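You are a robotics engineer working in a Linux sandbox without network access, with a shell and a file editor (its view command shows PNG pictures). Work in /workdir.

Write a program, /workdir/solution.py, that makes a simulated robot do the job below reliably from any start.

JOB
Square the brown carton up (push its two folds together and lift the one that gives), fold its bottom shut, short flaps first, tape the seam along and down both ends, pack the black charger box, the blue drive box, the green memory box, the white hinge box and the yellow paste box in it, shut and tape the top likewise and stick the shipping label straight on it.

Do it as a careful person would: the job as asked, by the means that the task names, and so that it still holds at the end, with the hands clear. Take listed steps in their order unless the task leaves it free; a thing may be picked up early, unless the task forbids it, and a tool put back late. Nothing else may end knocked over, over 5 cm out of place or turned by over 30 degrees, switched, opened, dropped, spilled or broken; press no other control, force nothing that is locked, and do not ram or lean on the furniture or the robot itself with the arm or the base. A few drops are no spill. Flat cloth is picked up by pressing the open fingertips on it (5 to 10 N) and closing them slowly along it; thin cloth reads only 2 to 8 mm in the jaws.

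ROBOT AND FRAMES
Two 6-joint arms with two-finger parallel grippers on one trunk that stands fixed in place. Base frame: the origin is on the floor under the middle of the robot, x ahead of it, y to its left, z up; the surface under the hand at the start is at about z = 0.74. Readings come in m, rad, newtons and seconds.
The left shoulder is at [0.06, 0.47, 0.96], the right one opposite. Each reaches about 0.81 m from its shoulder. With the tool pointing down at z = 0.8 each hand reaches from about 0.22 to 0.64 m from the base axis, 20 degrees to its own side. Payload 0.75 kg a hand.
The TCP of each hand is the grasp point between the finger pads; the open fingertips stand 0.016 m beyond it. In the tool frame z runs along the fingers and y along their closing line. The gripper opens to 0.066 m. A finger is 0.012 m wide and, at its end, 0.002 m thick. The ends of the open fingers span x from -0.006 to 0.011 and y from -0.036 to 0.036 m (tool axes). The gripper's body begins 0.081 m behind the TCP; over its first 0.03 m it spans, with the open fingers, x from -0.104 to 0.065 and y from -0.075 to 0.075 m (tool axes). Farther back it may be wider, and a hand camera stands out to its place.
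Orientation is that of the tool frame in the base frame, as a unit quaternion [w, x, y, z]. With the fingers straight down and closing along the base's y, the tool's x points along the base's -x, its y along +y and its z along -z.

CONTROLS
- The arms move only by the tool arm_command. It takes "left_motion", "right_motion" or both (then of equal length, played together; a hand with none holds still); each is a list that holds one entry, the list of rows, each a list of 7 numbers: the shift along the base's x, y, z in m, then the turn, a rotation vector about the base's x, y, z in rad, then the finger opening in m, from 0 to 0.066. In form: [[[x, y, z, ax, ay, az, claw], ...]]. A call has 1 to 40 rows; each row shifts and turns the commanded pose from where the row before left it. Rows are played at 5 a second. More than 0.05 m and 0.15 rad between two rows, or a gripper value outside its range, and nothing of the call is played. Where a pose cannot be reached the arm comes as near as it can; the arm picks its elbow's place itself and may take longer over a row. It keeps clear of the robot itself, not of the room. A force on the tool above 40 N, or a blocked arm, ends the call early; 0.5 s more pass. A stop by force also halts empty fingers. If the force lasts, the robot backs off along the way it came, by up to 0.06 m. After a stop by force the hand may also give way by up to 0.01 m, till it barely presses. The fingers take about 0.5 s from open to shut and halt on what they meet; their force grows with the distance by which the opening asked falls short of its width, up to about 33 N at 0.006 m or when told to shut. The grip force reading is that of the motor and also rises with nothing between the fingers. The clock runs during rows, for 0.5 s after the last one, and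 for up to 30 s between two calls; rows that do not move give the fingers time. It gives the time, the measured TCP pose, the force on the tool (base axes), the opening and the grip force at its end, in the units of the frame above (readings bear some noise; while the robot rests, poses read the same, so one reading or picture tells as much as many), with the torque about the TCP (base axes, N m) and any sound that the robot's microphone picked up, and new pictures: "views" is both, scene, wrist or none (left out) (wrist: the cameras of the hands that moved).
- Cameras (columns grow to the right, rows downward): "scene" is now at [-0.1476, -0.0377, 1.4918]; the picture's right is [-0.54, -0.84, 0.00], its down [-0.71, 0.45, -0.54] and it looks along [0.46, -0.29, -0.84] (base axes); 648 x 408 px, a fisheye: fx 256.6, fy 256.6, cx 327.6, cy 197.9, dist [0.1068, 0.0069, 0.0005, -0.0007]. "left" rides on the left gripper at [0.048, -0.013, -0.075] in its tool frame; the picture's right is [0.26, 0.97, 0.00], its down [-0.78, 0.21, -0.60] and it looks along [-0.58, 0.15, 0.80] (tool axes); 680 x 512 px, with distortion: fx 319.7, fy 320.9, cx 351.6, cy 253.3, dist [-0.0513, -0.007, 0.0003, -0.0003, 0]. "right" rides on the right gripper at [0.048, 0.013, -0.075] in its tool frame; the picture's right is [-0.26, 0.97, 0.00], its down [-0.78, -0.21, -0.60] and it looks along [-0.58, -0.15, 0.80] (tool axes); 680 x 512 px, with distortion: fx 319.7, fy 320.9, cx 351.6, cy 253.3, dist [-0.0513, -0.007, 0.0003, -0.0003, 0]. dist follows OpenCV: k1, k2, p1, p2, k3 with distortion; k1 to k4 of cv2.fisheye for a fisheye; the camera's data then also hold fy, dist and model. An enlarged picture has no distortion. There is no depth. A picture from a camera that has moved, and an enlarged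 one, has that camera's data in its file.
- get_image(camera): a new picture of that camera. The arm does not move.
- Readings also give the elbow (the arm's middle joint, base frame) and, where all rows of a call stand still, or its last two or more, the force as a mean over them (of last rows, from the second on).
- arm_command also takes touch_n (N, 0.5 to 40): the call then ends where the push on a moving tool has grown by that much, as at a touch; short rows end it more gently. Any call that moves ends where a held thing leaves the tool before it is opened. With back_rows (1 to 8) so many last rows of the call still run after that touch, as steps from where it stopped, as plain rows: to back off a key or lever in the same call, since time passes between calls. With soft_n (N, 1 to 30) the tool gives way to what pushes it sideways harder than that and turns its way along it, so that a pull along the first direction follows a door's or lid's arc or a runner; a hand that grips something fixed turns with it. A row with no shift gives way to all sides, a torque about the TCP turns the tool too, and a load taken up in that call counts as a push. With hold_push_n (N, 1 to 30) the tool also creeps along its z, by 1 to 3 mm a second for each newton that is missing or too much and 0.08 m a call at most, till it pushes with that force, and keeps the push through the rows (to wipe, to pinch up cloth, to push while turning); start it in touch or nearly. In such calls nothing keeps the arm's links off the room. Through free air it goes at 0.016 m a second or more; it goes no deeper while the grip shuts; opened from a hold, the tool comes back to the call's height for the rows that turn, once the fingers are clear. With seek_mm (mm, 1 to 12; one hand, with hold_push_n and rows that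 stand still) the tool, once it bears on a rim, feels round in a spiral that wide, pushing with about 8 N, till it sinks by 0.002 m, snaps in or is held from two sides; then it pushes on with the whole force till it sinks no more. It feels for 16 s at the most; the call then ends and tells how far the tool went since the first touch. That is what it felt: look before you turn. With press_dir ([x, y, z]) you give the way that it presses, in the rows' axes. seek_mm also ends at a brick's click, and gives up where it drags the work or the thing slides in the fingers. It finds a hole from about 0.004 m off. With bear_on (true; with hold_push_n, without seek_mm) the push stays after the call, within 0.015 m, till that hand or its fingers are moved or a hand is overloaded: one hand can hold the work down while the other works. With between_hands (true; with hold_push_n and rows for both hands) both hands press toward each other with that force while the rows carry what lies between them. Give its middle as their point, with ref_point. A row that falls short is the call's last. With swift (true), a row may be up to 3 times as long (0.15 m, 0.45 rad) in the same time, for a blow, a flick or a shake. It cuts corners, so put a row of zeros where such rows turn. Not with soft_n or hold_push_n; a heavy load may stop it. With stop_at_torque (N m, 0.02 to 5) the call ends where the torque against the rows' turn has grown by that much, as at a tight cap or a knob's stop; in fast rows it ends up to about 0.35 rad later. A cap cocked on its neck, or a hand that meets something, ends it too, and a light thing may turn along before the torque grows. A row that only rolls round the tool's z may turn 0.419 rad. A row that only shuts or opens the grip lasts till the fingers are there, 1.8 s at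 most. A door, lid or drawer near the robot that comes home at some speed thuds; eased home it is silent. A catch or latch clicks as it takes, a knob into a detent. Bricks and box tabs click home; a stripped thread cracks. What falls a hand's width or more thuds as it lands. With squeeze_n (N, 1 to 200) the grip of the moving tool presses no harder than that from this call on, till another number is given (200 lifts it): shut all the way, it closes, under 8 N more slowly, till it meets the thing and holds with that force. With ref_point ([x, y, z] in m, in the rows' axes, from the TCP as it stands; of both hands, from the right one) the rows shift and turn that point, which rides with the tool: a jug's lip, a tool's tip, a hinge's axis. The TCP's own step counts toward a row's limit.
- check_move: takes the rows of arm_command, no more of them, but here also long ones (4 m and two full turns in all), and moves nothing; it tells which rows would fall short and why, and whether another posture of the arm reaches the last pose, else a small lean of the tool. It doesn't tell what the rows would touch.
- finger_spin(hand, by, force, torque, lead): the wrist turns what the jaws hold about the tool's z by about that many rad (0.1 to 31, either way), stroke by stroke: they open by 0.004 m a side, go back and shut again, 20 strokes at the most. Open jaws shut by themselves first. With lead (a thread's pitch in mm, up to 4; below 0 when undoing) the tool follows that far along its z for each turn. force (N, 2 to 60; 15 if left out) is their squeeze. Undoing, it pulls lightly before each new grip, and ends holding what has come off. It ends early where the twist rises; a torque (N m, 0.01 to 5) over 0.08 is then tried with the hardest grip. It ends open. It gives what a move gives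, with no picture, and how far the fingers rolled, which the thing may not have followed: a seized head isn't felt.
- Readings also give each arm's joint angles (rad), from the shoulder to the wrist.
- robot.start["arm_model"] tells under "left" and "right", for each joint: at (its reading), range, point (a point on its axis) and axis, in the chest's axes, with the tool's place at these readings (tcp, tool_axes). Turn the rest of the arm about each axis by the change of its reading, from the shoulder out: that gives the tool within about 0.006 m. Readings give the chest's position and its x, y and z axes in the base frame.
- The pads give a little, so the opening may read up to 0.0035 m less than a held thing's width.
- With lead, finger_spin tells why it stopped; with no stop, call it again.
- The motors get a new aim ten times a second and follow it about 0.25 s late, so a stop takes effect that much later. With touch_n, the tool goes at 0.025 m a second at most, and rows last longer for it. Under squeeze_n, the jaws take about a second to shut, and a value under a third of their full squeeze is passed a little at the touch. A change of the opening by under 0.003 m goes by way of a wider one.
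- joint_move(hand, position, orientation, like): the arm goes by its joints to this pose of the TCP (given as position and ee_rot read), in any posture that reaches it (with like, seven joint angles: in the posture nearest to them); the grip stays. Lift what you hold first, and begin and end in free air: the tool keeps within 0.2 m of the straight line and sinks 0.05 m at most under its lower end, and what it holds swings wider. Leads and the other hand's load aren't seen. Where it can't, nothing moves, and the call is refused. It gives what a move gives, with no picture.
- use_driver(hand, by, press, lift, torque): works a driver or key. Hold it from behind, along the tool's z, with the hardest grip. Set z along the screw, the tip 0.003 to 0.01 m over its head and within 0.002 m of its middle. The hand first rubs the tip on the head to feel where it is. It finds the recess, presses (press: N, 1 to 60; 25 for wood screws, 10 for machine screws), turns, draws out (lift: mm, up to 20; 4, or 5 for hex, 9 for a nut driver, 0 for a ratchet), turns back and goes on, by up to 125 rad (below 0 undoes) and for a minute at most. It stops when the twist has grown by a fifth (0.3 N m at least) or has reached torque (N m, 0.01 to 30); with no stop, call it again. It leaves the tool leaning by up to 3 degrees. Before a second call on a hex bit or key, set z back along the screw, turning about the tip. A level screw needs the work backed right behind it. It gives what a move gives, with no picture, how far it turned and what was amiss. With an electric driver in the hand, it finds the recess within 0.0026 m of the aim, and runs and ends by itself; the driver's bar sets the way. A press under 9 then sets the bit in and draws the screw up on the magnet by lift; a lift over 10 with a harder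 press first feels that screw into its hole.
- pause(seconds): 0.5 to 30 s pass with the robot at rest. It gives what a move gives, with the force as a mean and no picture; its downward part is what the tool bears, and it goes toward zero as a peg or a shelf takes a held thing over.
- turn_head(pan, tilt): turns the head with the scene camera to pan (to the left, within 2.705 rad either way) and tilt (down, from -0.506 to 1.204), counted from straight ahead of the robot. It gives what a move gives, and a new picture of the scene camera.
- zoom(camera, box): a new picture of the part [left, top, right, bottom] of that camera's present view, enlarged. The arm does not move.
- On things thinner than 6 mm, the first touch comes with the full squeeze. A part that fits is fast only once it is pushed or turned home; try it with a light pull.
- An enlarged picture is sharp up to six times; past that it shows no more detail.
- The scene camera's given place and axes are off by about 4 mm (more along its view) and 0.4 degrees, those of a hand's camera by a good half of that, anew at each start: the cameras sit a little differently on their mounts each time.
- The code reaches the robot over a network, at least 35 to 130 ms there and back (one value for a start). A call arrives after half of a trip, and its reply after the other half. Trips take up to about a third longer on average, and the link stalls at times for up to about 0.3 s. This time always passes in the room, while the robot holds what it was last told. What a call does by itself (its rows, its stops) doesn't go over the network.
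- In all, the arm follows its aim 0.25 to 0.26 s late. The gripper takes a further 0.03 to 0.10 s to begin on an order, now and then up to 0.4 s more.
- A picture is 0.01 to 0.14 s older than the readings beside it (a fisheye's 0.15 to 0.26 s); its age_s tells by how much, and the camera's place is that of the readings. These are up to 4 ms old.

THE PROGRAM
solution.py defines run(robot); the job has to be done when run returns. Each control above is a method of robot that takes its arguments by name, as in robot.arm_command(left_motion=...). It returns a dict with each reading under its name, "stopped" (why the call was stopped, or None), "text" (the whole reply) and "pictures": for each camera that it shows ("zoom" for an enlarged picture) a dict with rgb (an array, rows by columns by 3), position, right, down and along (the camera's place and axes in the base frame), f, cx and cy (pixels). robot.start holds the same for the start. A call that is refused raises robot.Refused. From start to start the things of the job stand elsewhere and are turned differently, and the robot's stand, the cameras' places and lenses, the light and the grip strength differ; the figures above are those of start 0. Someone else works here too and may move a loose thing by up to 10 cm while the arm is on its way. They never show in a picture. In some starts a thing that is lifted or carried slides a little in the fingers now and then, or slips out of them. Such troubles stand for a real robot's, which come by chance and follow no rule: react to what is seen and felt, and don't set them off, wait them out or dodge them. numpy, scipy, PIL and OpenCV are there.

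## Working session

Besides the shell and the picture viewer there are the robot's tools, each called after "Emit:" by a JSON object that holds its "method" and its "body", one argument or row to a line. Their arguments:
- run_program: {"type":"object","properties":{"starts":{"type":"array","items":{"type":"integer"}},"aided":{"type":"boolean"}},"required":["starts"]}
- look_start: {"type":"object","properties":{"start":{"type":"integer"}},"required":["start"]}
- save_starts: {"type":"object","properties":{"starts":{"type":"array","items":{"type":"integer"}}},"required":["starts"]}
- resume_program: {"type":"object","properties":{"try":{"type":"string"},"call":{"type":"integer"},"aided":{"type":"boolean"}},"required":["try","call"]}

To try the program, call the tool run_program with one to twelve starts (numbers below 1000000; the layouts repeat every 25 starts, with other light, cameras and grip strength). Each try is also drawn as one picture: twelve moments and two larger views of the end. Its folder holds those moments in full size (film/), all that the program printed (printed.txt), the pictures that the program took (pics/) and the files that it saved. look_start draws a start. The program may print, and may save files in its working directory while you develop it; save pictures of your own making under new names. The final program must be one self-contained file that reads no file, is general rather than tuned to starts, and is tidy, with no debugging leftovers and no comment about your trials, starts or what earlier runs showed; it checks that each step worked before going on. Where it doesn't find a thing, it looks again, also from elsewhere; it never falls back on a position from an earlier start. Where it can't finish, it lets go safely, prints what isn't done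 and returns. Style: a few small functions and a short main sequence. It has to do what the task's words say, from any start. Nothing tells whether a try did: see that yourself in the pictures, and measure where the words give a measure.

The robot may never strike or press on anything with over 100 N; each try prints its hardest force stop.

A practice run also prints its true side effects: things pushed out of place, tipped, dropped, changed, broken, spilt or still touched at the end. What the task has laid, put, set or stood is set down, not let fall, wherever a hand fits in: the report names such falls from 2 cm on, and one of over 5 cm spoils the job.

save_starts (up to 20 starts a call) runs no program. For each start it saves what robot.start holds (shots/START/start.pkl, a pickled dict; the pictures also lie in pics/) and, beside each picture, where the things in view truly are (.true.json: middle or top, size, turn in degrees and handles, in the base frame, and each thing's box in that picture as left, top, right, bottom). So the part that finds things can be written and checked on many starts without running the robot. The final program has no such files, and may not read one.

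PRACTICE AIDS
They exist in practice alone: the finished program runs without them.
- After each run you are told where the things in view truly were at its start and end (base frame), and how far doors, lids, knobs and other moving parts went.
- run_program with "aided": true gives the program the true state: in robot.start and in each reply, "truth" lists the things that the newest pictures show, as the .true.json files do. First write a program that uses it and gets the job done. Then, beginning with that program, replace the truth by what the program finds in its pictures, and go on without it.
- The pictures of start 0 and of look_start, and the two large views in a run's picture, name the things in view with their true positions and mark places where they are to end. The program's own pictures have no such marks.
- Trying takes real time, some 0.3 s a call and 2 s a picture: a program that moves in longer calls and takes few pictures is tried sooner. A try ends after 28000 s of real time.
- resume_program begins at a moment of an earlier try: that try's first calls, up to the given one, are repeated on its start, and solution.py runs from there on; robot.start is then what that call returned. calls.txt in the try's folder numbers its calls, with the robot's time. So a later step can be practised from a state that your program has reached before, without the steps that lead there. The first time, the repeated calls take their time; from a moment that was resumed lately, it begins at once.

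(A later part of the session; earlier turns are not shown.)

```bash
cd /workdir; cat src/65_pack.py
```

```text
# ---------------------------------------------------------------- moving and packing the boxes

# The gripper fits between the long flaps only if it leans toward its small camera.
LEAN = 20
FLOOR = TABLE + 2 * CARD
STACK = {"black charger box": 0.0, "white hinge box": 0.036, "yellow paste box": 0.064}
ENDS = {"blue drive box": -1, "green memory box": 1}


def box_grasp(box, tilt):
    """The tool's pose in a box's frame, with the fingers on its long sides."""
    return fingertips([0.005, 0, max(0.005, 2 * box.half[2] - 0.026) - box.half[2]], slanted(tilt, X, Y))


def jaws_for(box):
    return min(OPEN, 2 * box.half[1] + 0.02)


def inside_zone(rig, points):
    """How far points lie within the stretch of table that the job's things took up at first."""
    return np.minimum(points[..., :2] - rig.zone[0], rig.zone[1] - points[..., :2]).min(-1)


def free_places(rig, box, wanted, count=8):
    """Some free places on the table for a box's middle, well apart and the nearest first, of those that are wanted."""
    places = lattice([0.2, -0.6, box.half[2] + TABLE], [0.7, 0.5, 0], (34, 74, 1))
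    places = places[wanted(places) & (inside_zone(rig, places) > 0.03)]
    places = places[rig.room(places, ["table"]) > box.half[1] + 0.03]
    places, found = places[np.argsort(np.linalg.norm(places - box.middle, axis=1))], []
    while len(places) and len(found) < count:
        found.append(places[0])
        places = places[np.linalg.norm(places - places[0], axis=1) > 0.04]
    return found


def slides_free(rig, box, goal):
    """Whether a box keeps off all else as it slides straight to a goal."""
    rim = lattice(-box.half * [1, 1, 0], box.half * [1, 1, 0], (5, 3, 1))
    room = rig.room(place(between(box.frame, goal, 16), rim), ["table"]).min(1)
    return room[-1] > 0.012 and room.min() > min(0.012, room[0] - 0.002)


def plan_pick(rig, arm, box, tilts):
    def run(tilt, end):
        grasp = box.frame @ level(0, 0, 0, end) @ box_grasp(box, tilt)
        return [shifted(grasp, 0.075 * Z), grasp, shifted(grasp, 0.075 * Z)]

    return rig.plan(arm, run, jaws_for(box), touch=("table",), tilt=tilts, end=(0, np.pi))


def plan_inside(rig, arm, carton, opening, poses):
    """A run inside the open carton, given for a hand that points away from the robot, or the same turned about."""
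    def run(way):
        return [carton.frame @ level(0, 0, 0, way) @ target for target in poses(np.cos(way))]

    with rig.supposing({"carton": carton.but(hollow=True)}):
        return rig.plan(arm, run, opening, touch=("table", "carton"), way=(0, np.pi))


def plan_stow(rig, arm, carton, name, box):
    def poses(sign):
        low = pose([0.011, 0.02 * sign * ENDS.get(name, 0), FLOOR - TABLE + STACK.get(name, 0) + box.half[2]]) @ box_grasp(box, LEAN)
        high = shifted(low, [0.003, -low[1, 3] / 2, 0.245 - low[2, 3]])
        return [high, shifted(low, [0, 0, 0.02]), low, high]

    return plan_inside(rig, arm, carton, jaws_for(box), poses)


def drags(rig, box, wanted):
    """Steps (plans, the box afterward) that drag a box to a wanted place."""
    for spot, arm in itertools.product(free_places(rig, box, wanted), rig.arms):
        moved = Solid(pose(spot, box.frame[:3, :3]), box.half, box.look)
        if max(reach(arm, spot), reach(arm, box.middle)) < 0.8 and slides_free(rig, box, moved.frame):
            near_end = np.sign((arm.shoulder - box.middle) @ box.frame[:3, 0]) * X
            points = [inset * near_end + box.half[2] * Z for inset in (0, 0.01, 0.025)]
            plan = plan_drag(rig, arm, between(box.frame, moved.frame, 2), points, 2 * box.half[1] - 0.016)
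            if sound([plan]):
                yield [plan], moved


def carries(rig, box, wanted, facing):
    """Steps that carry a box to a wanted place, and leave it pointing at a shoulder or half way between both."""
    for arm in rig.arms:
        for tilt in (LEAN, 40) * bool(reach(arm, box.middle) < 0.73):
            take = plan_pick(rig, arm, box, (tilt,))
            for spot in free_places(rig, box, lambda places: wanted(places) & (reach(arm, places) < 0.68)) * sound([take]):
                for origin in (facing.shoulder, (facing.shoulder + arm.shoulder) / 2, arm.shoulder):
                    moved = Solid(level(*spot, bearing(spot - origin)), box.half, box.look)
                    if rig.room(moved.corners, ["table"]).min() > 0.012:
                        put = plan_pick(rig, arm, moved, (tilt,))
                        if sound([put]):
                            yield [take, put], moved


def move_aside(rig, name, points):
    """Take a box out of the way of these points."""
    box = rig.world[name]
    low = spatial.cKDTree(points[points[:, 2] < TABLE + 2 * box.half[2] + 0.02, :2])

    def first_step():
        with rig.supposing({name: None}):
            for margin, farthest in ((box.half[0] + 0.015, 0.66), (box.half[1] + 0.015, 0.74)):
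                wanted = lambda places: ((low.query(places[:, :2])[0] > margin)
                                         & (np.minimum(*(reach(arm, places) for arm in rig.arms)) < farthest))
                for step in itertools.chain(drags(rig, box, wanted), *(carries(rig, box, wanted, arm) for arm in rig.arms[::-1])):
                    if step[1].distance(points).min() > 0.01:
                        return step

    step = first_step()
    note("aside", name, step and step[1].middle)
    if step:
        take_step(rig, name, *step)


def make_room(rig, options, plans_for):
    """The first option with room for its plans; if there is none, the boxes are taken out of the way of one."""
    boxes = [name for name in BOXES if name in rig.world]
    score, option = best_option(options, plans_for, 60 if boxes else 300)
    if score < 0.2 and boxes:
        with rig.supposing(dict.fromkeys(boxes)):
            hope, wish = best_option(options, plans_for, 300)
            points = np.vstack([plan.points for plan in plans_for(wish)]) if hope > score + 0.05 else None
        if points is not None:
            for name in boxes * 2:
                if rig.world[name].distance(points).min() < 0.007:
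                    move_aside(rig, name, points)
            score, option = best_option([wish] + options, plans_for)
    note("room", score)
    if option is None:
        raise Failed("the arms have no room to work")
    return option


def next_step(rig, carton, name):
    """The first step of the shortest way to get a box into the carton, and how many steps that has."""
    box = rig.world[name]
    with rig.supposing({name: None}):
        stows = [plan for plan in (plan_stow(rig, arm, carton, name, box) for arm in rig.arms[::-1]) if sound([plan])]

        def last_steps(box):
            for stow in stows:
                if reach(stow.arm, box.middle) < 0.67:
                    take = plan_pick(rig, stow.arm, box, (LEAN,))
                    if sound([take]):
                        yield [take, stow], None

        def within(arm, distance):
            return lambda places: (reach(arm, places) < distance) & (carton.distance(places) > 0.08)

        def last_but_one(box):
            for stow in stows:
                for step in itertools.chain(drags(rig, box, within(stow.arm, 0.6)), drags(rig, box, within(stow.arm, 0.555)),
                                            carries(rig, box, within(stow.arm, 0.62), stow.arm)):
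                    if any(last_steps(step[1])):
                        yield step

        def steps_nearer(box):
            for distance, arm in itertools.product((0.55, 0.58, 0.61, 0.64, 0.67, 0.7), rig.arms[::-1] * bool(stows)):
                if distance < min(reach(each, box.middle) for each in rig.arms) - 0.015:
                    yield from drags(rig, box, within(arm, distance))

        for count, steps in enumerate((last_steps, last_but_one, steps_nearer), 1):
            for step in steps(box):
                return step, count
    return None, 10


def pick(rig, name, plan):
    arm, box = plan.arm, rig.world[name]
    rig.play([plan], np.s_[1:2], speed=0.1, rest=2, gently=True)
    rig.grip(arm, 2 * box.half[1] - 0.008)
    if abs(arm.width - 2 * box.half[1] + 0.002) > 0.0045:
        raise Failed(f"the {name} is not between the fingers")
    arm.carry(place(inverse(arm.goal), box.corners), 1.0)
    del rig.world[name]
    rig.play([plan], np.s_[2:], speed=0.1)
    return box


def set_down(rig, box, plan):
    rig.enter(plan)
    if len(plan.run) > 3:
        rig.play([plan], np.s_[1:-2], speed=0.1, rest=0)
    rig.play([plan], np.s_[-2:-1], speed=0.06, rest=2, gently=True)
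    plan.arm.carry()
    rig.grip(plan.arm, min(OPEN, 2 * box.half[1] + 0.011))
    rig.play([plan], np.s_[-1:], speed=0.12)


def take_step(rig, name, plans, moved):
    (first,) = approach(rig, name, plans[:1])
    if len(plans) == 1:
        drag(rig, [first])
    else:
        set_down(rig, pick(rig, name, first), plans[1])
    if moved:
        rig.world[name] = moved
        locate(rig, name, [first.arm])
    elif name in ENDS:
        push_to_end(rig, first.arm, rig.world["carton"], name)
    park(rig, first.arm)


def pack_box(rig, carton, name):
    locate(rig, "carton")
    locate(rig, name)
    for _ in range(6):
        step, count = next_step(rig, carton, name)
        if step is None:
            break
        take_step(rig, name, *step)
        if count == 1:
            return
    raise Failed(f"the {name} cannot be got hold of")


def plan_push(rig, arm, carton, name):
    """One finger pushes a box on to its end wall, out of the way of the short flap."""
    def poses(sign):
        def at(along, up, roll=0):
            side = sign * ENDS[name]
            return fingertips([0.016, side * along, FLOOR - TABLE + up], turn(side * roll * DEG * X) @ slanted(LEAN, X, Y))

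        last = LENGTH / 2 - BOXES[name][1] - OPEN / 2 - 0.003
        return [at(-0.01, 0.22), at(-0.02, 0.035), at(-0.02, 0.005), at(0, 0.005), at(last, 0.005, 9), at(0, 0.01), at(0, 0.22)]

    return plan_inside(rig, arm, carton, 0.0, poses)


def push_to_end(rig, arm, carton, name):
    plan = plan_push(rig, arm, carton, name)
    rig.enter(plan)
    rig.play([plan], np.s_[1:2], speed=0.12, rest=0)
    rig.move({arm: [plan.run[2], plan.run[3]._replace(opening=0.02), plan.run[4]._replace(opening=OPEN)]}, speed=0.035, rest=3)
    rig.play([plan], np.s_[5:], speed=0.12)


def plan_packing(rig, carton):
    """The right hand can work all over the open carton's floor, and the carton can be slid on afterward."""
    for name in ENDS:
        yield plan_stow(rig, rig.right, carton, name, new_box(name))
    with rig.supposing(dict.fromkeys(BOXES)):
        plans = list(plan_clasp(rig, carton, carton.frame, 0))
    yield from plans
```

```bash
cd /workdir; cat src/70_tape.py src/75_label.py src/90_main.py
```

```text
# ---------------------------------------------------------------- taping

# The tool's pose on the lying gun's handle, and how far the gun then droops till its handle rests on the gripper.
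GUN_GRASP = fingertips([-0.062, -0.015, 0.002], aim(-Z, -Y))
DROOP = 42 * DEG
GUN_HOLD = pose([-0.064, -0.014, 0.008], turn([5 * DEG, -DROOP, -1.3 * DEG]) @ GUN_GRASP[:3, :3])
WALL, TOP = BODY[1] + ROLLER_RADIUS, CARD + ROLLER_RADIUS
# The roller's way in the lid's frame: y, z, the gun's lean in degrees, and its push along y and z in newtons.
# Each stroke has the way to where the roller lands, and the way that it rolls from there.
UP_THE_END = ([(-0.19, -0.02, 30, 0, 0), (-0.155, -0.036, 38, 0, 0), (-WALL, -0.036, 38, 1, 0)],
              [(-WALL, -0.036, 38, 6, 0), (-WALL, 0.002, 38, 6, 2), (-WALL, 0.018, 36, 3, 2)])
ONTO_THE_TOP = ([(-0.133, 0.028, 34, 1, 1), (-0.102, 0.026, 32, 1, 0)],
                [(-0.102, TOP, 30, 1, -7), (-0.055, TOP, 22, 1, -7), (-0.055, TOP + 0.004, 22, 0, 0)])
ALONG = ([(-0.035, TOP + 0.004, 18, 0, 0)],
         [(-0.035, TOP, 18, 1, -7), (0.0, TOP, 5, 1, -7), (0.06, TOP, -22, 1, -7), (0.116, TOP, -45, 1, -7),
          (0.124, TOP + 0.003, -50, 1, 0), (0.143, 0.012, -56, 1, 0), (0.145, -0.012, -60, 0, 0)])
DOWN_THE_END = ([(WALL, -0.014, -60, -1, 0)],
                [(WALL, -0.014, -60, -6.5, 0), (WALL, -0.046, -60, -6.5, -1), (0.143, -0.044, -57, 0, 0)])
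CUT = [(0.147, -0.056, -46, 0, -1), (0.17, -0.052, -28, 1, 0), (0.185, 0.06, -28, 0, 0)]
STROKES = [stop for stroke in (UP_THE_END, ONTO_THE_TOP, ALONG, DOWN_THE_END) for part in stroke for stop in part] + CUT
# How far the gun turns between the pads per N m that pries them.
PRYING = 3 * DEG


def gun_pose(lid, y, z, lean):
    """The gun's frame with its roller over the seam, a little beyond its line as the gun slips only toward the robot."""
    return lid @ pose([0.003, y, z], turn(lean * DEG * X) @ np.c_[-Z, -Y, -X]) @ pose(-ROLLER)


def take_hold(arm, hold):
    """Note that the hand has the gun, with the tool at this pose in the gun's frame."""
    arm.hold = hold
    arm.carry(place(inverse(hold), GUN_OUTLINE), GUN_WEIGHT, place(inverse(hold), ROLL), place(inverse(hold), ROLLER))


def plan_gun_grasp(rig):
    grasp = rig.world["tape gun"].frame @ GUN_GRASP
    run = lambda twist: [shifted(grasp, up * Z) @ level(0, 0, 0, twist * DEG) for up in (0.1, 0, 0.22)]
    return rig.plan(rig.right, run, 0.045, touch=("tape gun", "table"), twist=(0, 4, -4, 8, -8))


def take_gun(rig):
    locate(rig, "tape gun")
    arm, plans = rig.right, approach(rig, "tape gun", [plan_gun_grasp(rig)])
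    rig.play(plans, np.s_[1:2], speed=0.1, rest=2, gently=True)
    rig.grip(arm, 0)
    if abs(arm.width - 0.02) > 0.006:
        raise Failed("the tape gun's handle is not between the fingers")
    take_hold(arm, GUN_HOLD)
    rig.gun_home = rig.world.pop("tape gun")
    rig.play(plans, np.s_[2:], speed=0.1, rest=3)


def put_gun_back(rig):
    """Set the gun's head on the table, and let the table turn it level between the fingers."""
    arm, home = rig.right, rig.gun_home.frame
    grip, foot = arm.hold[:3, 3], ROLLER * [1, 0, 0] + 0.01 * X

    def run(twist):
        lowered = [home @ level(0, 0, 0, twist * DEG) @ pose(foot + turn(droop * Y) @ (grip - foot), GUN_GRASP[:3, :3])
                   for droop in np.linspace(DROOP, 0, 7)]
        return [shifted(lowered[0], 0.06 * Z)] + lowered

    arm.carried, outline = arm.carried[:0], arm.carried
    plan = rig.plan(arm, run, 0.022, touch=("table",), twist=(0, 5, -5, 10, -10, 15, -15))
    arm.carried = outline
    rig.enter(plan)
    rig.play([plan], np.s_[1:], speed=0.06, rest=2)
    arm.carry()
    rig.grip(arm, 0.045)
    rig.move({arm: [shifted(arm.goal, 0.12 * Z)]})
    rig.world["tape gun"] = rig.gun_home


def plan_over(rig, arm, carton, run, opening, **options):
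    """A plan for work on the shut carton with the gun off the table."""
    with rig.supposing({"carton": carton.but(flaps=CARD), "tape gun": None}):
        return rig.plan(arm, run, opening, touch=("carton",), **options)


def plan_roller(rig, carton, way, **options):
    def aim_for(y, z, lean, *push):
        gun, push = gun_pose(carton.lid, y, z, lean), carton.lid[:3, :3] @ [0, *push]
        tool = gun @ rig.right.hold
        roller, roll = place(gun, [ROLLER, ROLL]) - tool[:3, 3]
        prying = (np.cross(roller, push) + np.cross(roll, GUN_WEIGHT * Z)) @ gun[:3, 2]
        return Aim(turned(tool, PRYING * prying * gun[:3, 2], tool[:3, 3]), None, push)

    return plan_over(rig, rig.right, carton, lambda: [aim_for(*stop) for stop in way], 0.022, beside=parked(rig.left), **options)


def plan_hold_shut(rig, carton, beside):
    """The left hand's open fingers come down on both long flaps."""
    lid = carton.lid

    def run(tilt, along):
        at = lambda up, force: Aim(lid @ fingertips([0, along, up], slanted(tilt, -Y, X)), None, -force * Z)
        return [at(0.085, 0), at(0.05, 0), at(0.03, 6), at(0.005, 17), at(0.005, 0), at(0.06, 0)]

    return plan_over(rig, rig.left, carton, run, OPEN, beside=beside, tilt=(45, 38, 52), along=(0.06, 0.08))


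def plan_hold_down(rig, carton, beside):
    """The left hand's shut fingers bear on the far flap, beside the gun's way."""
    lid = carton.lid

    def run(tilt, swing, across, along, roll):
        toward = heading((swing - 90) * DEG)
        axes = slanted(tilt, toward, np.cross(Z, toward)) @ turn(roll * DEG * Z)
        at = lambda up, force: Aim(lid @ fingertips([across, along, up], axes), None, -force * Z)
        return [at(0.05, 0), at(0.006, 0), at(0.005, 18), at(0.005, 0), at(0.05, 0)]

    return plan_over(rig, rig.left, carton, run, 0.0, beside=beside, tilt=(45, 35, 55), swing=(-30, -15, -45, -60, 0),
                     across=(0.055, 0.065, 0.075), along=(0.06, 0.08, 0.1), roll=(0, 90, -90))


def plan_taping(rig, carton):
    roller = plan_roller(rig, carton, STROKES)
    yield roller
    yield plan_hold_shut(rig, carton, roller._replace(postures=roller.postures[:15]))
    yield plan_hold_down(rig, carton, roller._replace(postures=roller.postures[14:]))


def plan_closing(rig, carton):
    """All that the arms do to shut and tape the upper flaps."""
    with rig.supposing({"carton": carton}):
        grasp = plan_gun_grasp(rig)
    yield grasp
    yield from plan_long_flaps(rig, carton)
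    yield from plan_short_flaps(rig, carton)
    take_hold(rig.right, GUN_HOLD)
    plans = list(plan_taping(rig, carton))
    rig.right.carry()
    yield from plans


def roll(rig, carton, way, speed):
    """Take the roller along a way, and tell what was heard."""
    rig.heard = ""
    rig.play([plan_roller(rig, carton, way, onward=True)], np.s_[:], speed=speed, spin=0.4)
    probe(rig, carton)
    return rig.heard


def lay_tape(rig, carton, stroke):
    """Press till the tape is heard to take, and roll on; tell whether it ran off the roll unbroken."""
    approach, way = stroke
    find_hold(rig)
    heard = roll(rig, carton, approach, 0.06)
    for share in (1, 1.2, 1.4):
        harder = [(y, z, lean, share * along, share * up) for y, z, lean, along, up in way]
        heard += roll(rig, carton, harder[:1], 0.03)
        if "rip" in heard:
            break
    rolled = roll(rig, carton, harder[1:], 0.04)
    return "rip" in heard and "rip" in rolled and "snap" not in heard + rolled


def tape_shows(rig, carton):
    views = [rig.survey(carton.corners)]
    for arm in rig.arms:
        wall = place(carton.lid, [0, arm.side * BODY[1], -0.01])
        square = wrap(bearing(-arm.side * carton.lid[:3, 1]) - bearing(wall - arm.shoulder)) / DEG
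        plan = plan_lookout(rig, arm, wall, square + np.array([0, -20, 20, -40, 40]))
        if sound([plan]):
            views.append(glance(rig, plan))
    keep("tape", dict(carton=carton, views=[pack_view(v) for v in views]))


def tape_seam(rig, carton):
    """Roll one strip up the right end wall, along the seam and down the left end wall, and cut it."""
    persist(rig, take_gun)
    first, shut, _ = plan_taping(rig, carton)
    rig.enter(first, shut)
    rig.play([shut], np.s_[1:4], speed=0.05, rest=2)
    carton.flaps = CARD
    locate(rig, "carton")
    laid = [lay_tape(rig, carton, stroke) for stroke in (UP_THE_END, ONTO_THE_TOP)]
    rig.play([shut], np.s_[4:], speed=0.1)
    down = plan_hold_down(rig, carton, plan_roller(rig, carton, STROKES[11:], onward=True))
    rig.enter(down)
    rig.play([down], np.s_[1:3], speed=0.05)
    locate(rig, "carton")
    laid += [lay_tape(rig, carton, stroke) for stroke in (ALONG, DOWN_THE_END)]
    roll(rig, carton, CUT, 0.07)
    note("laid", laid)
    rig.play([down], np.s_[3:], speed=0.1)
    put_gun_back(rig)
    park(rig, *rig.arms)
    locate(rig, "carton")
    locate(rig, "tape gun")
    tape_shows(rig, carton)


# ---------------------------------------------------------------- the label

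PINCH = 0.014


def label_grasp(tilt, roll):
    """The tool's pose in the label's frame, whose x runs from the free end."""
    return fingertips([PINCH - LABEL[0], 0, 0], slanted(90 - tilt, X, roll * Z))


def plan_peel(rig, label):
    def run(tilt, roll):
        grasp = label_grasp(tilt, roll)
        return [label @ shifted(grasp, shift) for shift in ([-0.04, 0, 0.035], [-0.022, 0, 0.002], 0 * Z, [-0.01, 0, 0.02], [0, 0, 0.06], [-0.01, 0, 0.14])]

    return rig.plan(rig.left, run, 0.022, touch=("label feeder",), tilt=(25, 32), roll=(1, -1))


def label_place(carton):
    """The label's frame on the near half of the top, as the board shows it."""
    return carton.lid @ level(-0.032, 0, CARD, -np.pi / 2)


def plan_lay(rig, carton, grasp):
    """The label's far end touches first; the hand then sinks on an arc about it, and at last slips out from under it."""
    free = 2 * LABEL[0] - PINCH

    def run():
        arc = [[free - np.sqrt(free ** 2 - min(up, 0.05) ** 2), 0, up] for up in (0.09, 0.05, 0.035, 0.02, 0.01, 0.0035)]
        away = [[0, 0, 0.008], [-0.03, 0, 0.008], [-0.06, 0, 0.07]]
        return [label_place(carton) @ shifted(grasp, shift) for shift in arc + away]

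    return plan_over(rig, rig.left, carton, run, 0.01)


def plan_rub(rig, carton, opening, stops, **options):
    """The right hand's two fingertips go along the label: stops of (along, up, push)."""
    def run(tilt, end):
        axes = level(0, 0, 0, end)[:3, :3] @ slanted(tilt, X, Y)
        return [Aim(label_place(carton) @ fingertips([along, 0, up], axes), None, -push * Z) for along, up, push in stops]

    return plan_over(rig, rig.right, carton, run, opening, tilt=(0, -15, 15, -30, 30), end=(0, np.pi), **options)


def peel_label(rig):
    """Pinch the label's free end and draw it up off the feeder; give the tool's pose in the label's frame."""
    locate(rig, "label feeder")
    (plan,) = approach(rig, "label feeder", [plan_peel(rig, rig.world["label feeder"].frame @ pose(LABEL_SEAT))], close=False)
    rig.play([plan], np.s_[1:3], speed=0.04, rest=2)
    rig.grip(rig.left, 0)
    rig.play([plan], np.s_[3:], speed=0.04)
    grasp = label_grasp(**plan.choice)
    rig.left.carry(place(inverse(grasp) @ turned(np.eye(4), 28 * DEG * Y, place(grasp, TIP * Z)), block(0, LABEL)))
    return grasp


def stick_label(rig, carton):
    grasp = persist(rig, peel_label)
    locate(rig, "carton")
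    outline, rig.left.carried = rig.left.carried, rig.left.carried[:0]
    lay = plan_lay(rig, carton, grasp)
    rig.left.carried = outline
    rig.enter(lay)
    rig.left.carry()
    snap(rig, "label", block(carton.lid[:3, 3], [0.1, 0.12, 0.04]))
    rig.play([lay], np.s_[1:6], speed=0.03)
    press = plan_rub(rig, carton, 0.04, [(0.035, 0.06, 0), (0.035, 0.002, 0), (0.035, 0, 5), (0.035, 0, 0), (0.035, 0.05, 0)])
    rig.enter(press)
    rig.play([press], np.s_[1:3], speed=0.05)
    rig.move({rig.left: [lay.run[6]._replace(opening=0.009)]}, speed=0.01, rest=3)
    rig.play([lay], np.s_[7:8], speed=0.02)
    rig.play([lay], np.s_[8:], speed=0.08)
    rig.play([press], np.s_[3:], speed=0.08)
    park(rig, rig.left)
    snap(rig, "label", block(carton.lid[:3, 3], [0.1, 0.12, 0.04]))


def rub_label(rig, carton):
    """Press the label on all over."""
    stops = [stop for along in (0.045, 0.015, -0.015, -0.045) for stop in ((along, 0.012, 0), (along, 0, 6), (along, 0.012, 0))]
    for opening in (0.062, 0.02):
        plan = plan_rub(rig, carton, opening, [(0.045, 0.04, 0)] + stops + [(-0.045, 0.04, 0)])
        rig.enter(plan)
        rig.play([plan], np.s_[1:], speed=0.05)
    park(rig, rig.right)


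# ---------------------------------------------------------------- the job

def work_spots():
    """Where the right arm can take the tape gun along the seam: the carton lies about on a circle round its shoulder."""
    return spots_near(level(0.4, -0.22, TABLE, 33 * DEG), (0.08, 0.12, 12 * DEG), (9, 9, 3))


def turn_bottom_up(rig, carton):
    move_carton(rig, carton, 1, work_spots(), plan_closing)


def lay_down(rig, carton):
    move_carton(rig, carton, 1, spots_near(level(0.4, -0.22, TABLE, 10 * DEG), (0.08, 0.12, 20 * DEG), (9, 9, 5)), plan_tumble)


def stand_up(rig, carton):
    spots = spots_near(level(0.4, -0.26, TABLE, 0), (0.1, 0.14, 0), (11, 13, 1))
    move_carton(rig, carton, 1, sorted(spots, key=lambda spot: reach(rig.right, spot[:3, 3])), plan_packing)


def slide_to_work(rig, carton):
    move_carton(rig, carton, 0, work_spots(), plan_closing)


def back_off(rig):
    """Stop pressing, draw the empty hands back and up, and park them."""
    for arm in rig.arms:
        if not len(arm.carried):
            rig.sync(arm)
            if np.abs(arm.plan - PARKED).max() > 0.2:
                rig.grip(arm, min(OPEN, max(arm.width, arm.opening) + 0.012))
                rig.move({arm: [shifted(arm.goal @ pose(-0.03 * Z), 0.03 * Z)]}, speed=0.08)
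                park(rig, arm)


def persist(rig, step, *arguments, tries=3):
    """Do a step, and after trouble back off and try it again."""
    for left in reversed(range(tries)):
        try:
            return step(rig, *arguments)
        except Failed as trouble:
            note("TROUBLE", trouble)
            if not left:
                raise
            back_off(rig)


def steps():
    """The job's steps in order: what each does, how, and how often it is tried."""
    def shutting(side):
        return [(f"fold the {side} short flaps", fold_short_flaps, 2), (f"fold the {side} long flaps", fold_long_flaps, 2),
                (f"tape the {side}", tape_seam, 1)]

    return [("square the carton up", square_up, 3), ("turn it bottom up", turn_bottom_up, 2), *shutting("bottom"),
            ("lay it down", lay_down, 2), ("stand it up", stand_up, 2),
            *((f"pack the {name}", functools.partial(pack_box, name=name), 4) for name in BOXES),
            ("slide it out", slide_to_work, 2), *shutting("top"), ("stick the label on", stick_label, 1), ("rub it on", rub_label, 2)]
```

```bash
cd /workdir; cat dev/harness.py dev/truthsense.py dev/sim.py dev/build.py dev/e.py dev/lg.sh dev/both.sh tmp/t9.py tmp/v1.py
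```

```text
# ======== development harness ========
import re, pickle, os, sys, time, traceback
np.set_printoptions(precision=3, suppress=True, linewidth=200)
_LOG = None
_RIG = None
def note(*a):
    global _LOG
    if _LOG is None: _LOG = open('log.txt', 'a')
    print('[%s]' % (getattr(_RIG, 'calls', '-')), *[round(x, 4) if isinstance(x, float) else x for x in a], file=_LOG, flush=True)
def keep(name, what):
    pickle.dump(freeze(what), open('%03d_%s.pkl' % (getattr(_RIG, 'calls', 0), name), 'wb'))
def freeze(o):
    import io
    class P(pickle.Pickler):
        def reducer_override(self, x):
            if isinstance(x, type) and x.__module__ == Rig.__module__: return (eval, ('__import__("builtins")._CLS[%r]' % x.__name__,))
            return NotImplemented
    b = io.BytesIO(); P(b).dump(o); return b.getvalue()
def thaw(path):
    import builtins
    builtins._CLS = globals()
    return pickle.loads(pickle.load(open(path, 'rb')))
_call = Rig.call
def _traced(self, control, **k):
    global _RIG
    _RIG = self
    r = _call(self, control, **k)
    self.calls = getattr(self, 'calls', 0) + 1
    if control in ('arm_command', 'pause', 'joint_move'):
        s = ''
        with open('raw.pkl','ab') as f: pickle.dump([(self.calls,a.name,a.command,a.reading,a.joints,a.force,r[a.name+'_wrist_torque'],r['stopped'],list(k)) for a in self.arms],f)
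        for a in self.arms:
            if control != 'arm_command' or a.name + '_motion' in k:
                g = gap(a.goal, a.pose)
                s += ' %s p%s e%s r%.1f F%s w%.1f %s' % (a.name[0].upper(), np.round(a.pose[:3, 3], 3), np.round(g[:3] * 1000).astype(int), np.linalg.norm(g[3:]) / DEG, np.round(a.force).astype(int), a.width * 1000, np.round(a.joints, 1) if control!='arm_command' or len(k[a.name+'_motion'][0])>14 else '')
        note('t%.0f' % r['t'], s, {x: y for x, y in k.items() if 'motion' not in x and control!='joint_move'} or '', *[l.replace('the force on the tool changed by as much as was asked','touch').replace('; the commanded pose now lies on the row\'s line, as far along as the tool got','')[:200] for l in r['text'].split('\n') if not re.match(r'(t:|left_|right_|chest|head|left joints|right joints|stops so far)',l)])
    if 'right_wrist_torque' in r: self.torque=np.array(r['right_wrist_torque'])
    if r.get('truth'): self.truth = {**getattr(self, 'truth', {}), **{t['name']: t for t in r['truth']}}; self.fresh = {t['name']: t for t in r['truth']}
    return r
Rig.call = _traced
def checkpoint(rig, name=''):
    robot = rig.robot
    rig.robot = None
    pickle.dump(freeze(rig), open('ck_%d.pkl' % rig.calls, 'wb'))
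    rig.robot = robot
    note('CHECKPOINT', name, rig.calls)
    if name: print('ck', name, rig.calls)
def restore(robot, run=None, call=None):
    """state of the earlier try whose readings match the resumed start"""
    global _RIG
    import glob
    rig = thaw('/workdir/runs/%s/ck_%d.pkl' % (run, call))
    rig.robot = robot
    _RIG = rig
    return rig
def angles(rig):
    return {''.join(w[0] for w in k[13:].split()): t['now'] for k, t in getattr(rig, 'fresh', {}).items() if 'now' in t}
def snap(rig, name, points=None, arm=None):
    v = rig.look(arm) if arm else rig.survey(points)
    cv2.imwrite('s%03d_%s.png' % (rig.calls, name), v.rgb[:, :, ::-1])
    c = getattr(rig, 'fresh', {}).get('brown carton')
    note('snap', name, c and (c['centre'], c['yaw'], c['tilt'], c['size']), angles(rig))
    keep(name, pack_view(v))
    return v

def seat(arm):
    s=-arm.side
    return pose([0.048,0.013*s,-0.075],Rotation.from_matrix(np.c_[[-0.26*s,0.97,0],[-0.78,-0.21*s,-0.6],[-0.58,-0.15*s,0.8]]).as_matrix())
def viewpose(arm,target,dist,axes):
    """TCP pose with these axes whose camera has the target in the picture's middle-top"""
    c=seat(arm); d=unit(c[:3,2]-0.15*c[:3,1])
    return pose(np.array(target)-axes@(c[:3,3]+dist*d),axes)
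def wz(rig,arm,name,pts,v=None):
    v=v or rig.look(arm); u=v.pixels(np.array(pts)).reshape(-1,2); m=(u.max(0)+u.min(0))/2; h=np.ptp(u,axis=0).max()/2
    z=View(rig.call('zoom',camera=arm.name,box=[int(max(0,m[0]-h)),int(max(0,m[1]-h)),int(min(680,m[0]+h)),int(min(512,m[1]+h))])['pictures']['zoom'])
    z.pose=v.pose@inverse(v.told)@z.told
    cv2.imwrite('s%03d_%s.png'%(rig.calls,name),z.rgb[:,:,::-1]); keep(name,z); return z

HALF=np.array([0.1235,0.0935,0.05])
def truebox(rig):
    """carton frame from truth: x to the left wall, z to the top, y to the back wall"""
    t=rig.truth; c=np.array(t['brown carton']['centre']); f=rig.fresh
    for k in ('left wall','right wall','back wall'):
        if 'brown carton '+k in f: z=-unit(f['brown carton '+k]['axis']); break
    else: z=None
    for k,s in (('front bottom flap',1),('back bottom flap',-1),('front top flap',-1),('back top flap',1)):
        if 'brown carton '+k in f: x=s*unit(f['brown carton '+k]['axis']); break
    else: x=None
    y=unit(np.cross(z,x)); x=np.cross(y,z)
    w=[f['brown carton '+k]['now'] for k in ('left wall','right wall') if 'brown carton '+k in f]+[180-f['brown carton back wall']['now'] for k in [0] if 'brown carton back wall' in f]
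    a=np.mean(w)*DEG
    B=pose(c+0.00175*y+0.09*(y*np.sin(a)-x*np.cos(a)),np.c_[x,y,z]); note('box',B[:3,3],x,z,a/DEG)
    return B,a
def trueflat(rig):
    t=rig.truth['brown carton']; return pose(np.r_[t['centre'][:2],TABLE],turn(Z*(t['yaw']+90)*DEG))
def truegun(rig,guess):
    """frame at the roller's middle from truth; guess = its rough pose"""
    g=getattr(rig,'fresh',{}).get('red tape gun')
    if not g: note('no gun truth'); return guess
    c=np.array(g['centre']); h=np.array(g['handles'][0])-c
    def res(v):
        M=turn(v)@guess[:3,:3]; w=np.hypot(*M[:2,0])
        return np.r_[(M@[-0.093,-0.017,0]-h)/0.001,(np.arccos(M[2,2])/DEG-g['tilt'])/0.5,w*wrap(bearing(M[:,0])-g['yaw']*DEG)/DEG/0.5,v/0.2]
    s=optimize.least_squares(res,np.zeros(3)); M=turn(s.x)@guess[:3,:3]
    out=pose(c+M@[0.139,-0.052,0],M); note('truegun',gap(guess,out)[:3]*1000,gap(guess,out)[3:]/DEG,s.fun[:5]); return out
def layout_truth(i):
    import json; d={}
    for c in ['scene','left','right']:
        for t in json.load(open(f'/workdir/shots/{i%25}/pics/000_{c}.true.json'))['things']: d[t['name']]=t
    return {**json.load(open('/workdir/dev/extra_truth.json'))[str(i%25)],**d}
def pack_view(v):
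    d={k:x for k,x in v.__dict__.items() if k not in('rgb','tones','arm')}; d['arm']=v.arm and v.arm.name
    d['jpg']=cv2.imencode('.jpg',v.rgb,[1,97])[1]; d['mask']=cv2.imencode('.png',np.isnan(v.tones[...,0]).astype(np.uint8))[1]; return d
def unpack_view(d,mask=True):
    v=View.__new__(View); v.__dict__.update(d); v.rgb=cv2.imdecode(d['jpg'],1)
    if mask: v.tones[cv2.imdecode(d['mask'],0)>0]=np.nan
    return v
def true_frame(rig,name,guess):
    f=getattr(rig,'fresh',{})
    if name in BOXES and name in f:
        t=f[name]; a=bearing(guess[:3,0]); return level(*t['centre'],a+wrap(t['yaw']*DEG-a,np.pi))
    if name=='tape gun' and 'red tape gun' in f: t=f['red tape gun']; return level(*t['centre'][:2],TABLE,t['yaw']*DEG)
    if name=='label feeder' and 'shipping label' in f: t=f['shipping label']; return level(*t['centre'],(t['yaw']+90)*DEG)@pose(-LABEL_SEAT)
    if name=='held gun' and 'red tape gun' in f: return truegun(rig,guess@pose(ROLLER))@pose(-ROLLER)
    if name=='carton' and 'brown carton' in f:
        c=rig.world['carton']; B,a=truebox(rig); y=unit(B[:3,0]*[1,1,0]); y*=np.sign(y@guess[:3,1]); F=level(B[0,3],B[1,3],TABLE,bearing(y)-np.pi/2)
        if c.tumbles==0: F=level(*f['brown carton']['centre'][:2],TABLE,bearing(y)-np.pi/2)
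        return F
@contextlib.contextmanager
def hush():
    global note; n=note; note=lambda *a:0
    try: yield
    finally: note=n
def witness(rig,name,s,views):
    with hush():
        try: F=true_frame(rig,name,s.frame)
        except Exception: F=None
    P=pose(ROLLER) if name=='held gun' else np.eye(4); old=rig.right.pose@inverse(rig.right.hold) if name=='held gun' else rig.world[name].frame
    fmt=lambda g:'%.0f %.0f %.0f %.1f'%(*g[:3]*1000,np.linalg.norm(g[3:])/DEG)
    note('SEE',name.split()[0],''.join(v.arm.name[0] if v.arm else 'h' for v in views),'%.2f %.2f'%s[:2],'moved',fmt(gap(old@P,s.frame@P)),'err',fmt(gap(F@P,s.frame@P)) if F is not None else '?',
         *(['lean',rig.world['carton'].lean,angles(rig)] if name=='carton' else []))
    rig.seen=getattr(rig,'seen',0)+1
    keep('see%d_%s'%(rig.seen,name.split()[0]),dict(name=name,s=s,views=[pack_view(v) for v in views],true=F,old=old,thing=rig.world.get(name) if name=='carton' else None,hold=getattr(rig.right,'hold',None)))
def probe(rig,c):
    R=rig.right; want=inverse(c.lid)@R.goal@inverse(R.hold)@pose(ROLLER); got=inverse(c.lid)@R.pose@inverse(R.hold)@pose(ROLLER)
    note('ROLL want',np.round(want[:3,3]*1000),'got',np.round(got[:3,3]*1000),'w%.1f'%(R.width*1000),'T%.2f'%(getattr(rig,'torque',Z)@c.lid[:3,0]),rig.heard.replace('heard: ',' ')[-40:])
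def job(rig,first=0,last=99):
    for k,(what,step,tries) in list(enumerate(steps()))[first:last]:
        note('STEP',k,what); rig.step=k
        persist(rig,lambda rig:step(rig,rig.world['carton']),tries=tries)
        c=rig.world['carton']; snap(rig,'step%02d'%k,c.corners); rig.step=k+1; checkpoint(rig)
def run(robot):
    try: main(robot); print('END')
    except Exception as e:
        note(traceback.format_exc()); print('ERR step',getattr(_RIG,'step',-1),'call',getattr(_RIG,'calls',0),str(e)[:100],[f.name for f in traceback.extract_tb(e.__traceback__)][-4:])
"""offline kinematic stand-in: from sim import *; rig=layout(i)"""
import sys,glob,json,pickle,builtins,os,types,time
_src=''.join(open(f).read() for f in sorted(glob.glob('/workdir/src/*.py')))+open('/workdir/dev/harness.py').read()+open('/workdir/dev/truthsense.py').read()
exec(compile(_src,'core','exec'),globals())
LOG=[]
STARTS=[i for i in range(25) if i!=19]
def note(*a): LOG.append(a)
def keep(*a,**k): pass
snap=checkpoint=wz=probe=witness=stage=keep
def _fake(self,control,**k):
    self.calls=getattr(self,'calls',0)+1
    for a in self.arms:
        a.joints=a.plan; a.reading=a.command; a.width=a.opening
        if a.name+'_motion' in k: self.t=getattr(self,'t',0)+(0.2*len(k[a.name+'_motion'][0])+0.6)/sum('_motion' in x for x in k)
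    return {'stopped':None,'text':''}
Rig.call=_fake
_row=Arm.row
def _checked(self,aim):
    before=self.plan; r=_row(self,aim); q,sp=self.posture(aim.pose,self.plan)
    m=min(15*sp,(q-self.limits[0]).min(),(self.limits[1]-q).min(),0.9-np.abs(q-before).max())
    if m<0.02: LOG.append(('ROW',self.name,round(m,2),sys._getframe(3).f_code.co_name))
    return r
Arm.row=_checked
def locate(rig,name,hands=()): return np.eye(4)
def find_lean(rig,carton): carton.lean=0
def find_hold(rig): pass
def tape_shows(rig,carton): return True
def layout(i):
    rig=Rig(types.SimpleNamespace(start=pickle.load(open(f'/workdir/shots/{i}/start.pkl','rb'))))
    for a in rig.arms: a.plan=a.joints=PARKED.copy(); a.goal=a.command=a.reading=a.true_pose(a.plan)
    rig.world,rig.zone=thaw(f'/workdir/tmp/world{i}.pkl'); LOG.clear()
    return rig
_plan=Rig.plan
def _why(self,arm,make,opening,touch=(),beside=None,onward=False,**ch):
    p=_plan(self,arm,make,opening,touch,beside,onward,**ch); q=p.postures
    if not WHY: LOG[-1]=LOG[-1]+('',); return p
    R={'q%d'%(j+1):np.minimum(q[:,j]-arm.limits[0,j],arm.limits[1,j]-q[:,j])/0.25 for j in range(6)}
    R['sing']=(q[:,4]*np.sign(q[0,4])-0.1)/0.25
    R['jump']=np.r_[0.8-np.abs(np.diff(q,axis=0)).max(-1),1]/0.25
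    poses=densified(np.array([[arm.goal]*onward+[a.pose for a in p.run if a.pose is not None]]))[0]
    R['reach']=(15*arm.solve(poses,q[0])[1]-0.05)/0.25
    links,body,ends=arm.outline(q,opening); n=len(q)
    for k,s in self.world.items():
        k2=k[:5]
        R['link/'+k2]=(s.distance(links).reshape(n,-1).min(1)-0.04)/0.025; R['body/'+k2]=s.distance(body).reshape(n,-1).min(1)/0.025
        if k not in touch: R['end/'+k2]=s.distance(ends).reshape(n,-1).min(1)/0.025
    c=self.clearance(arm,q,opening,touch,beside)/0.025
    k=min(R,key=lambda k:R[k].min()); why='%s@%.0f%%'%(k,100*R[k].argmin()/len(R[k])) if R[k].min()<c+1e-6 else 'other'
    LOG[-1]=LOG[-1]+(why,); return p
WHY=True
Rig.plan=_why
_sweep=Rig.sweep
def _sw(self,points):
    s=_sweep(self,points); k=min((k for k in self.world if k not in('table','carton')),key=lambda k:self.world[k].distance(s.points).min())
    LOG.append(('plan','sweep','-',s.score,{},k[:5])); return s
Rig.sweep=_sw
def report(v=False,lim=.3):
    out=[]
    for a in LOG:
        if a[0]=='plan' and (v or a[3]<lim): out.append('%s %s %.2f %s %s'%(a[1].split('.')[0].replace('plan_',''),a[2][0],a[3],list(a[4].values()) if v else '',a[5] if a[3]<0.6 else ''))
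        if a[0]=='way' and a[3]<0.01: out.append('way %s %d %.3f'%a[1:4])
        if a[0]=='ROW' and str(a[1:2]+a[3:]) not in out: out.append(str(a[1:2]+a[3:]))
    LOG.clear(); return out
def lenient():
    def enter(self,*plans):
        for p in plans:
            a=p.arm; a.plan=a.joints=p.postures[0]; a.goal=a.command=a.true_pose(a.plan); a.opening=p.opening
    Rig.enter=enter; Rig.travel=lambda self,a,q,o:(setattr(a,'plan',q),setattr(a,'goal',a.true_pose(q)))
#!/usr/bin/env python3
"""build.py [exp.py] : concatenates src (+ harness + experiment) into solution.py"""
import sys,glob
s=''.join(open(f).read() for f in sorted(glob.glob('/workdir/src/*.py')))
open('/workdir/dev/core.py','w').write(s)
if len(sys.argv)>1:
    s+='\n\n'+open('/workdir/dev/harness.py').read()+'\n'+open('/workdir/dev/truthsense.py').read()+'\n\n'+open(sys.argv[1]).read()
compile(s,'solution.py','exec')
open('/workdir/solution.py','w').write(s)
def main(robot):
    rig=Rig(robot); rig.calls=0
    calibrate(rig); scan(rig); rig.step=0; checkpoint(rig)
    job(rig)
#!/bin/bash
# lg.sh run start from to : compact log between calls
cd /workdir; awk -v a=${3:-0} -v b=${4:-9999} '{n=substr($1,2)+0} $1~/^\[[0-9]+\]/ && n>=a && n<=b' runs/$1_start$2/log.txt | grep -vE "\] (way|plan|box|CHECKPOINT|bundle|scan|snap) " | grep -E "${G:-.}" | sed -E "s/ \[[-0-9. ]{20,}\]//g; s/ r[0-9.]+ F/ F/g; s/\[ +/[/g; s/ +/ /g; s/([^0-9])0\./\1./g; s/'//g" | cut -c1-${W:-190}
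#!/bin/bash
# both.sh script.py : run over all layouts on two cores
cd /workdir; python3 $1 0 1 2 3 4 5 6 7 8 9 10 11 > tmp/o0 2>&1 & python3 $1 12 13 14 15 16 17 18 20 21 22 23 24 > tmp/o1 2>&1; wait; cat tmp/o0 tmp/o1 | cut -c1-${W:-260}
import sys; sys.path.insert(0,'/workdir/dev')
import sim
from sim import *
sim.WHY=False
def grip(self,arm,opening,**k):
    self.move({arm:[Aim(opening=opening)]}); arm.width=opening+.006 if opening else .02
Rig.grip=grip
def rooms():
    r=' '.join('%.2f'%a[1] if a[0]=='room' else a[1][:3]+('!' if a[2] is None else '') if a[0]=='aside' else a[1] if a[0]=='route' else 'T(%s)'%a[1] if a[0]=='TROUBLE' else 'ROW'+a[3] for a in LOG if a[0] in('room','aside','TROUBLE','route','ROW')); LOG.clear(); return r
_ts=take_step
def ts(rig,name,plans,moved):
    LOG.append(('route',('d' if len(plans)==1 else 'c' if moved else 's')+plans[0].arm.name[0].upper())); _ts(rig,name,plans,moved)
sim.take_step=ts
for i in map(int,sys.argv[1:]):
    rig=layout(i); t=time.time(); out=[]
    try:
        for k,(what,step,tries) in enumerate(steps()):
            pickle.dump(freeze(rig.world),open(f'/workdir/tmp/dry/w{i}_{k}.pkl','wb'))
            step(rig,rig.world['carton']); r=rooms()
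            if r: out+=['%d:%s'%(k,r)]
    except Failed as e: out+=['%d:'%k,rooms(),'FAIL',str(e)]
    print(i,*out,'%.0fs robot %.0fs'%(time.time()-t,rig.t),flush=True)
import sys; sys.path.insert(0,'/workdir/dev')
from data import *
def unrolled(c,views):
    """the seam's surroundings unrolled: right wall, top, left wall"""
    out=[]
    for v in views:
        s,x=np.meshgrid(np.arange(-.205,.205,.0008),np.arange(-.05,.05,.0008))
        over=np.maximum(np.abs(s)-BODY[1],0); P=place(c.lid,np.stack([x,np.clip(s,-BODY[1],BODY[1]),CARD-over],-1))
        N=np.where((over>0)[...,None],np.sign(s)[...,None]*c.lid[:3,1],Z); f=(unit(v.eye-P)*N).sum(-1)*v.shows(P)
        out.append((f,v.sample(P)))
    k=np.argmax([f for f,_ in out],0); return np.take_along_axis(np.array([im for _,im in out]),k[None,...,None],0)[0]
if __name__=='__main__':
    ims=[]
    for pat in sys.argv[1:]:
      for f in sorted(glob.glob('/workdir/runs/'+pat+'/[0-9][0-9][0-9]_tape.pkl')):
        d=thaw(f); im=unrolled(d['carton'],[unpack_view(v) for v in d['views']]).copy(); cv2.putText(im,f.split('_start')[1][:-9],(3,14),0,.5,(255,255,0),1); ims.append(im)
    save('a',tile(ims,2) if 0 else np.vstack([np.hstack(r) for r in zip(ims[::2],(ims+[0*ims[0]])[1::2])]),1)
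```

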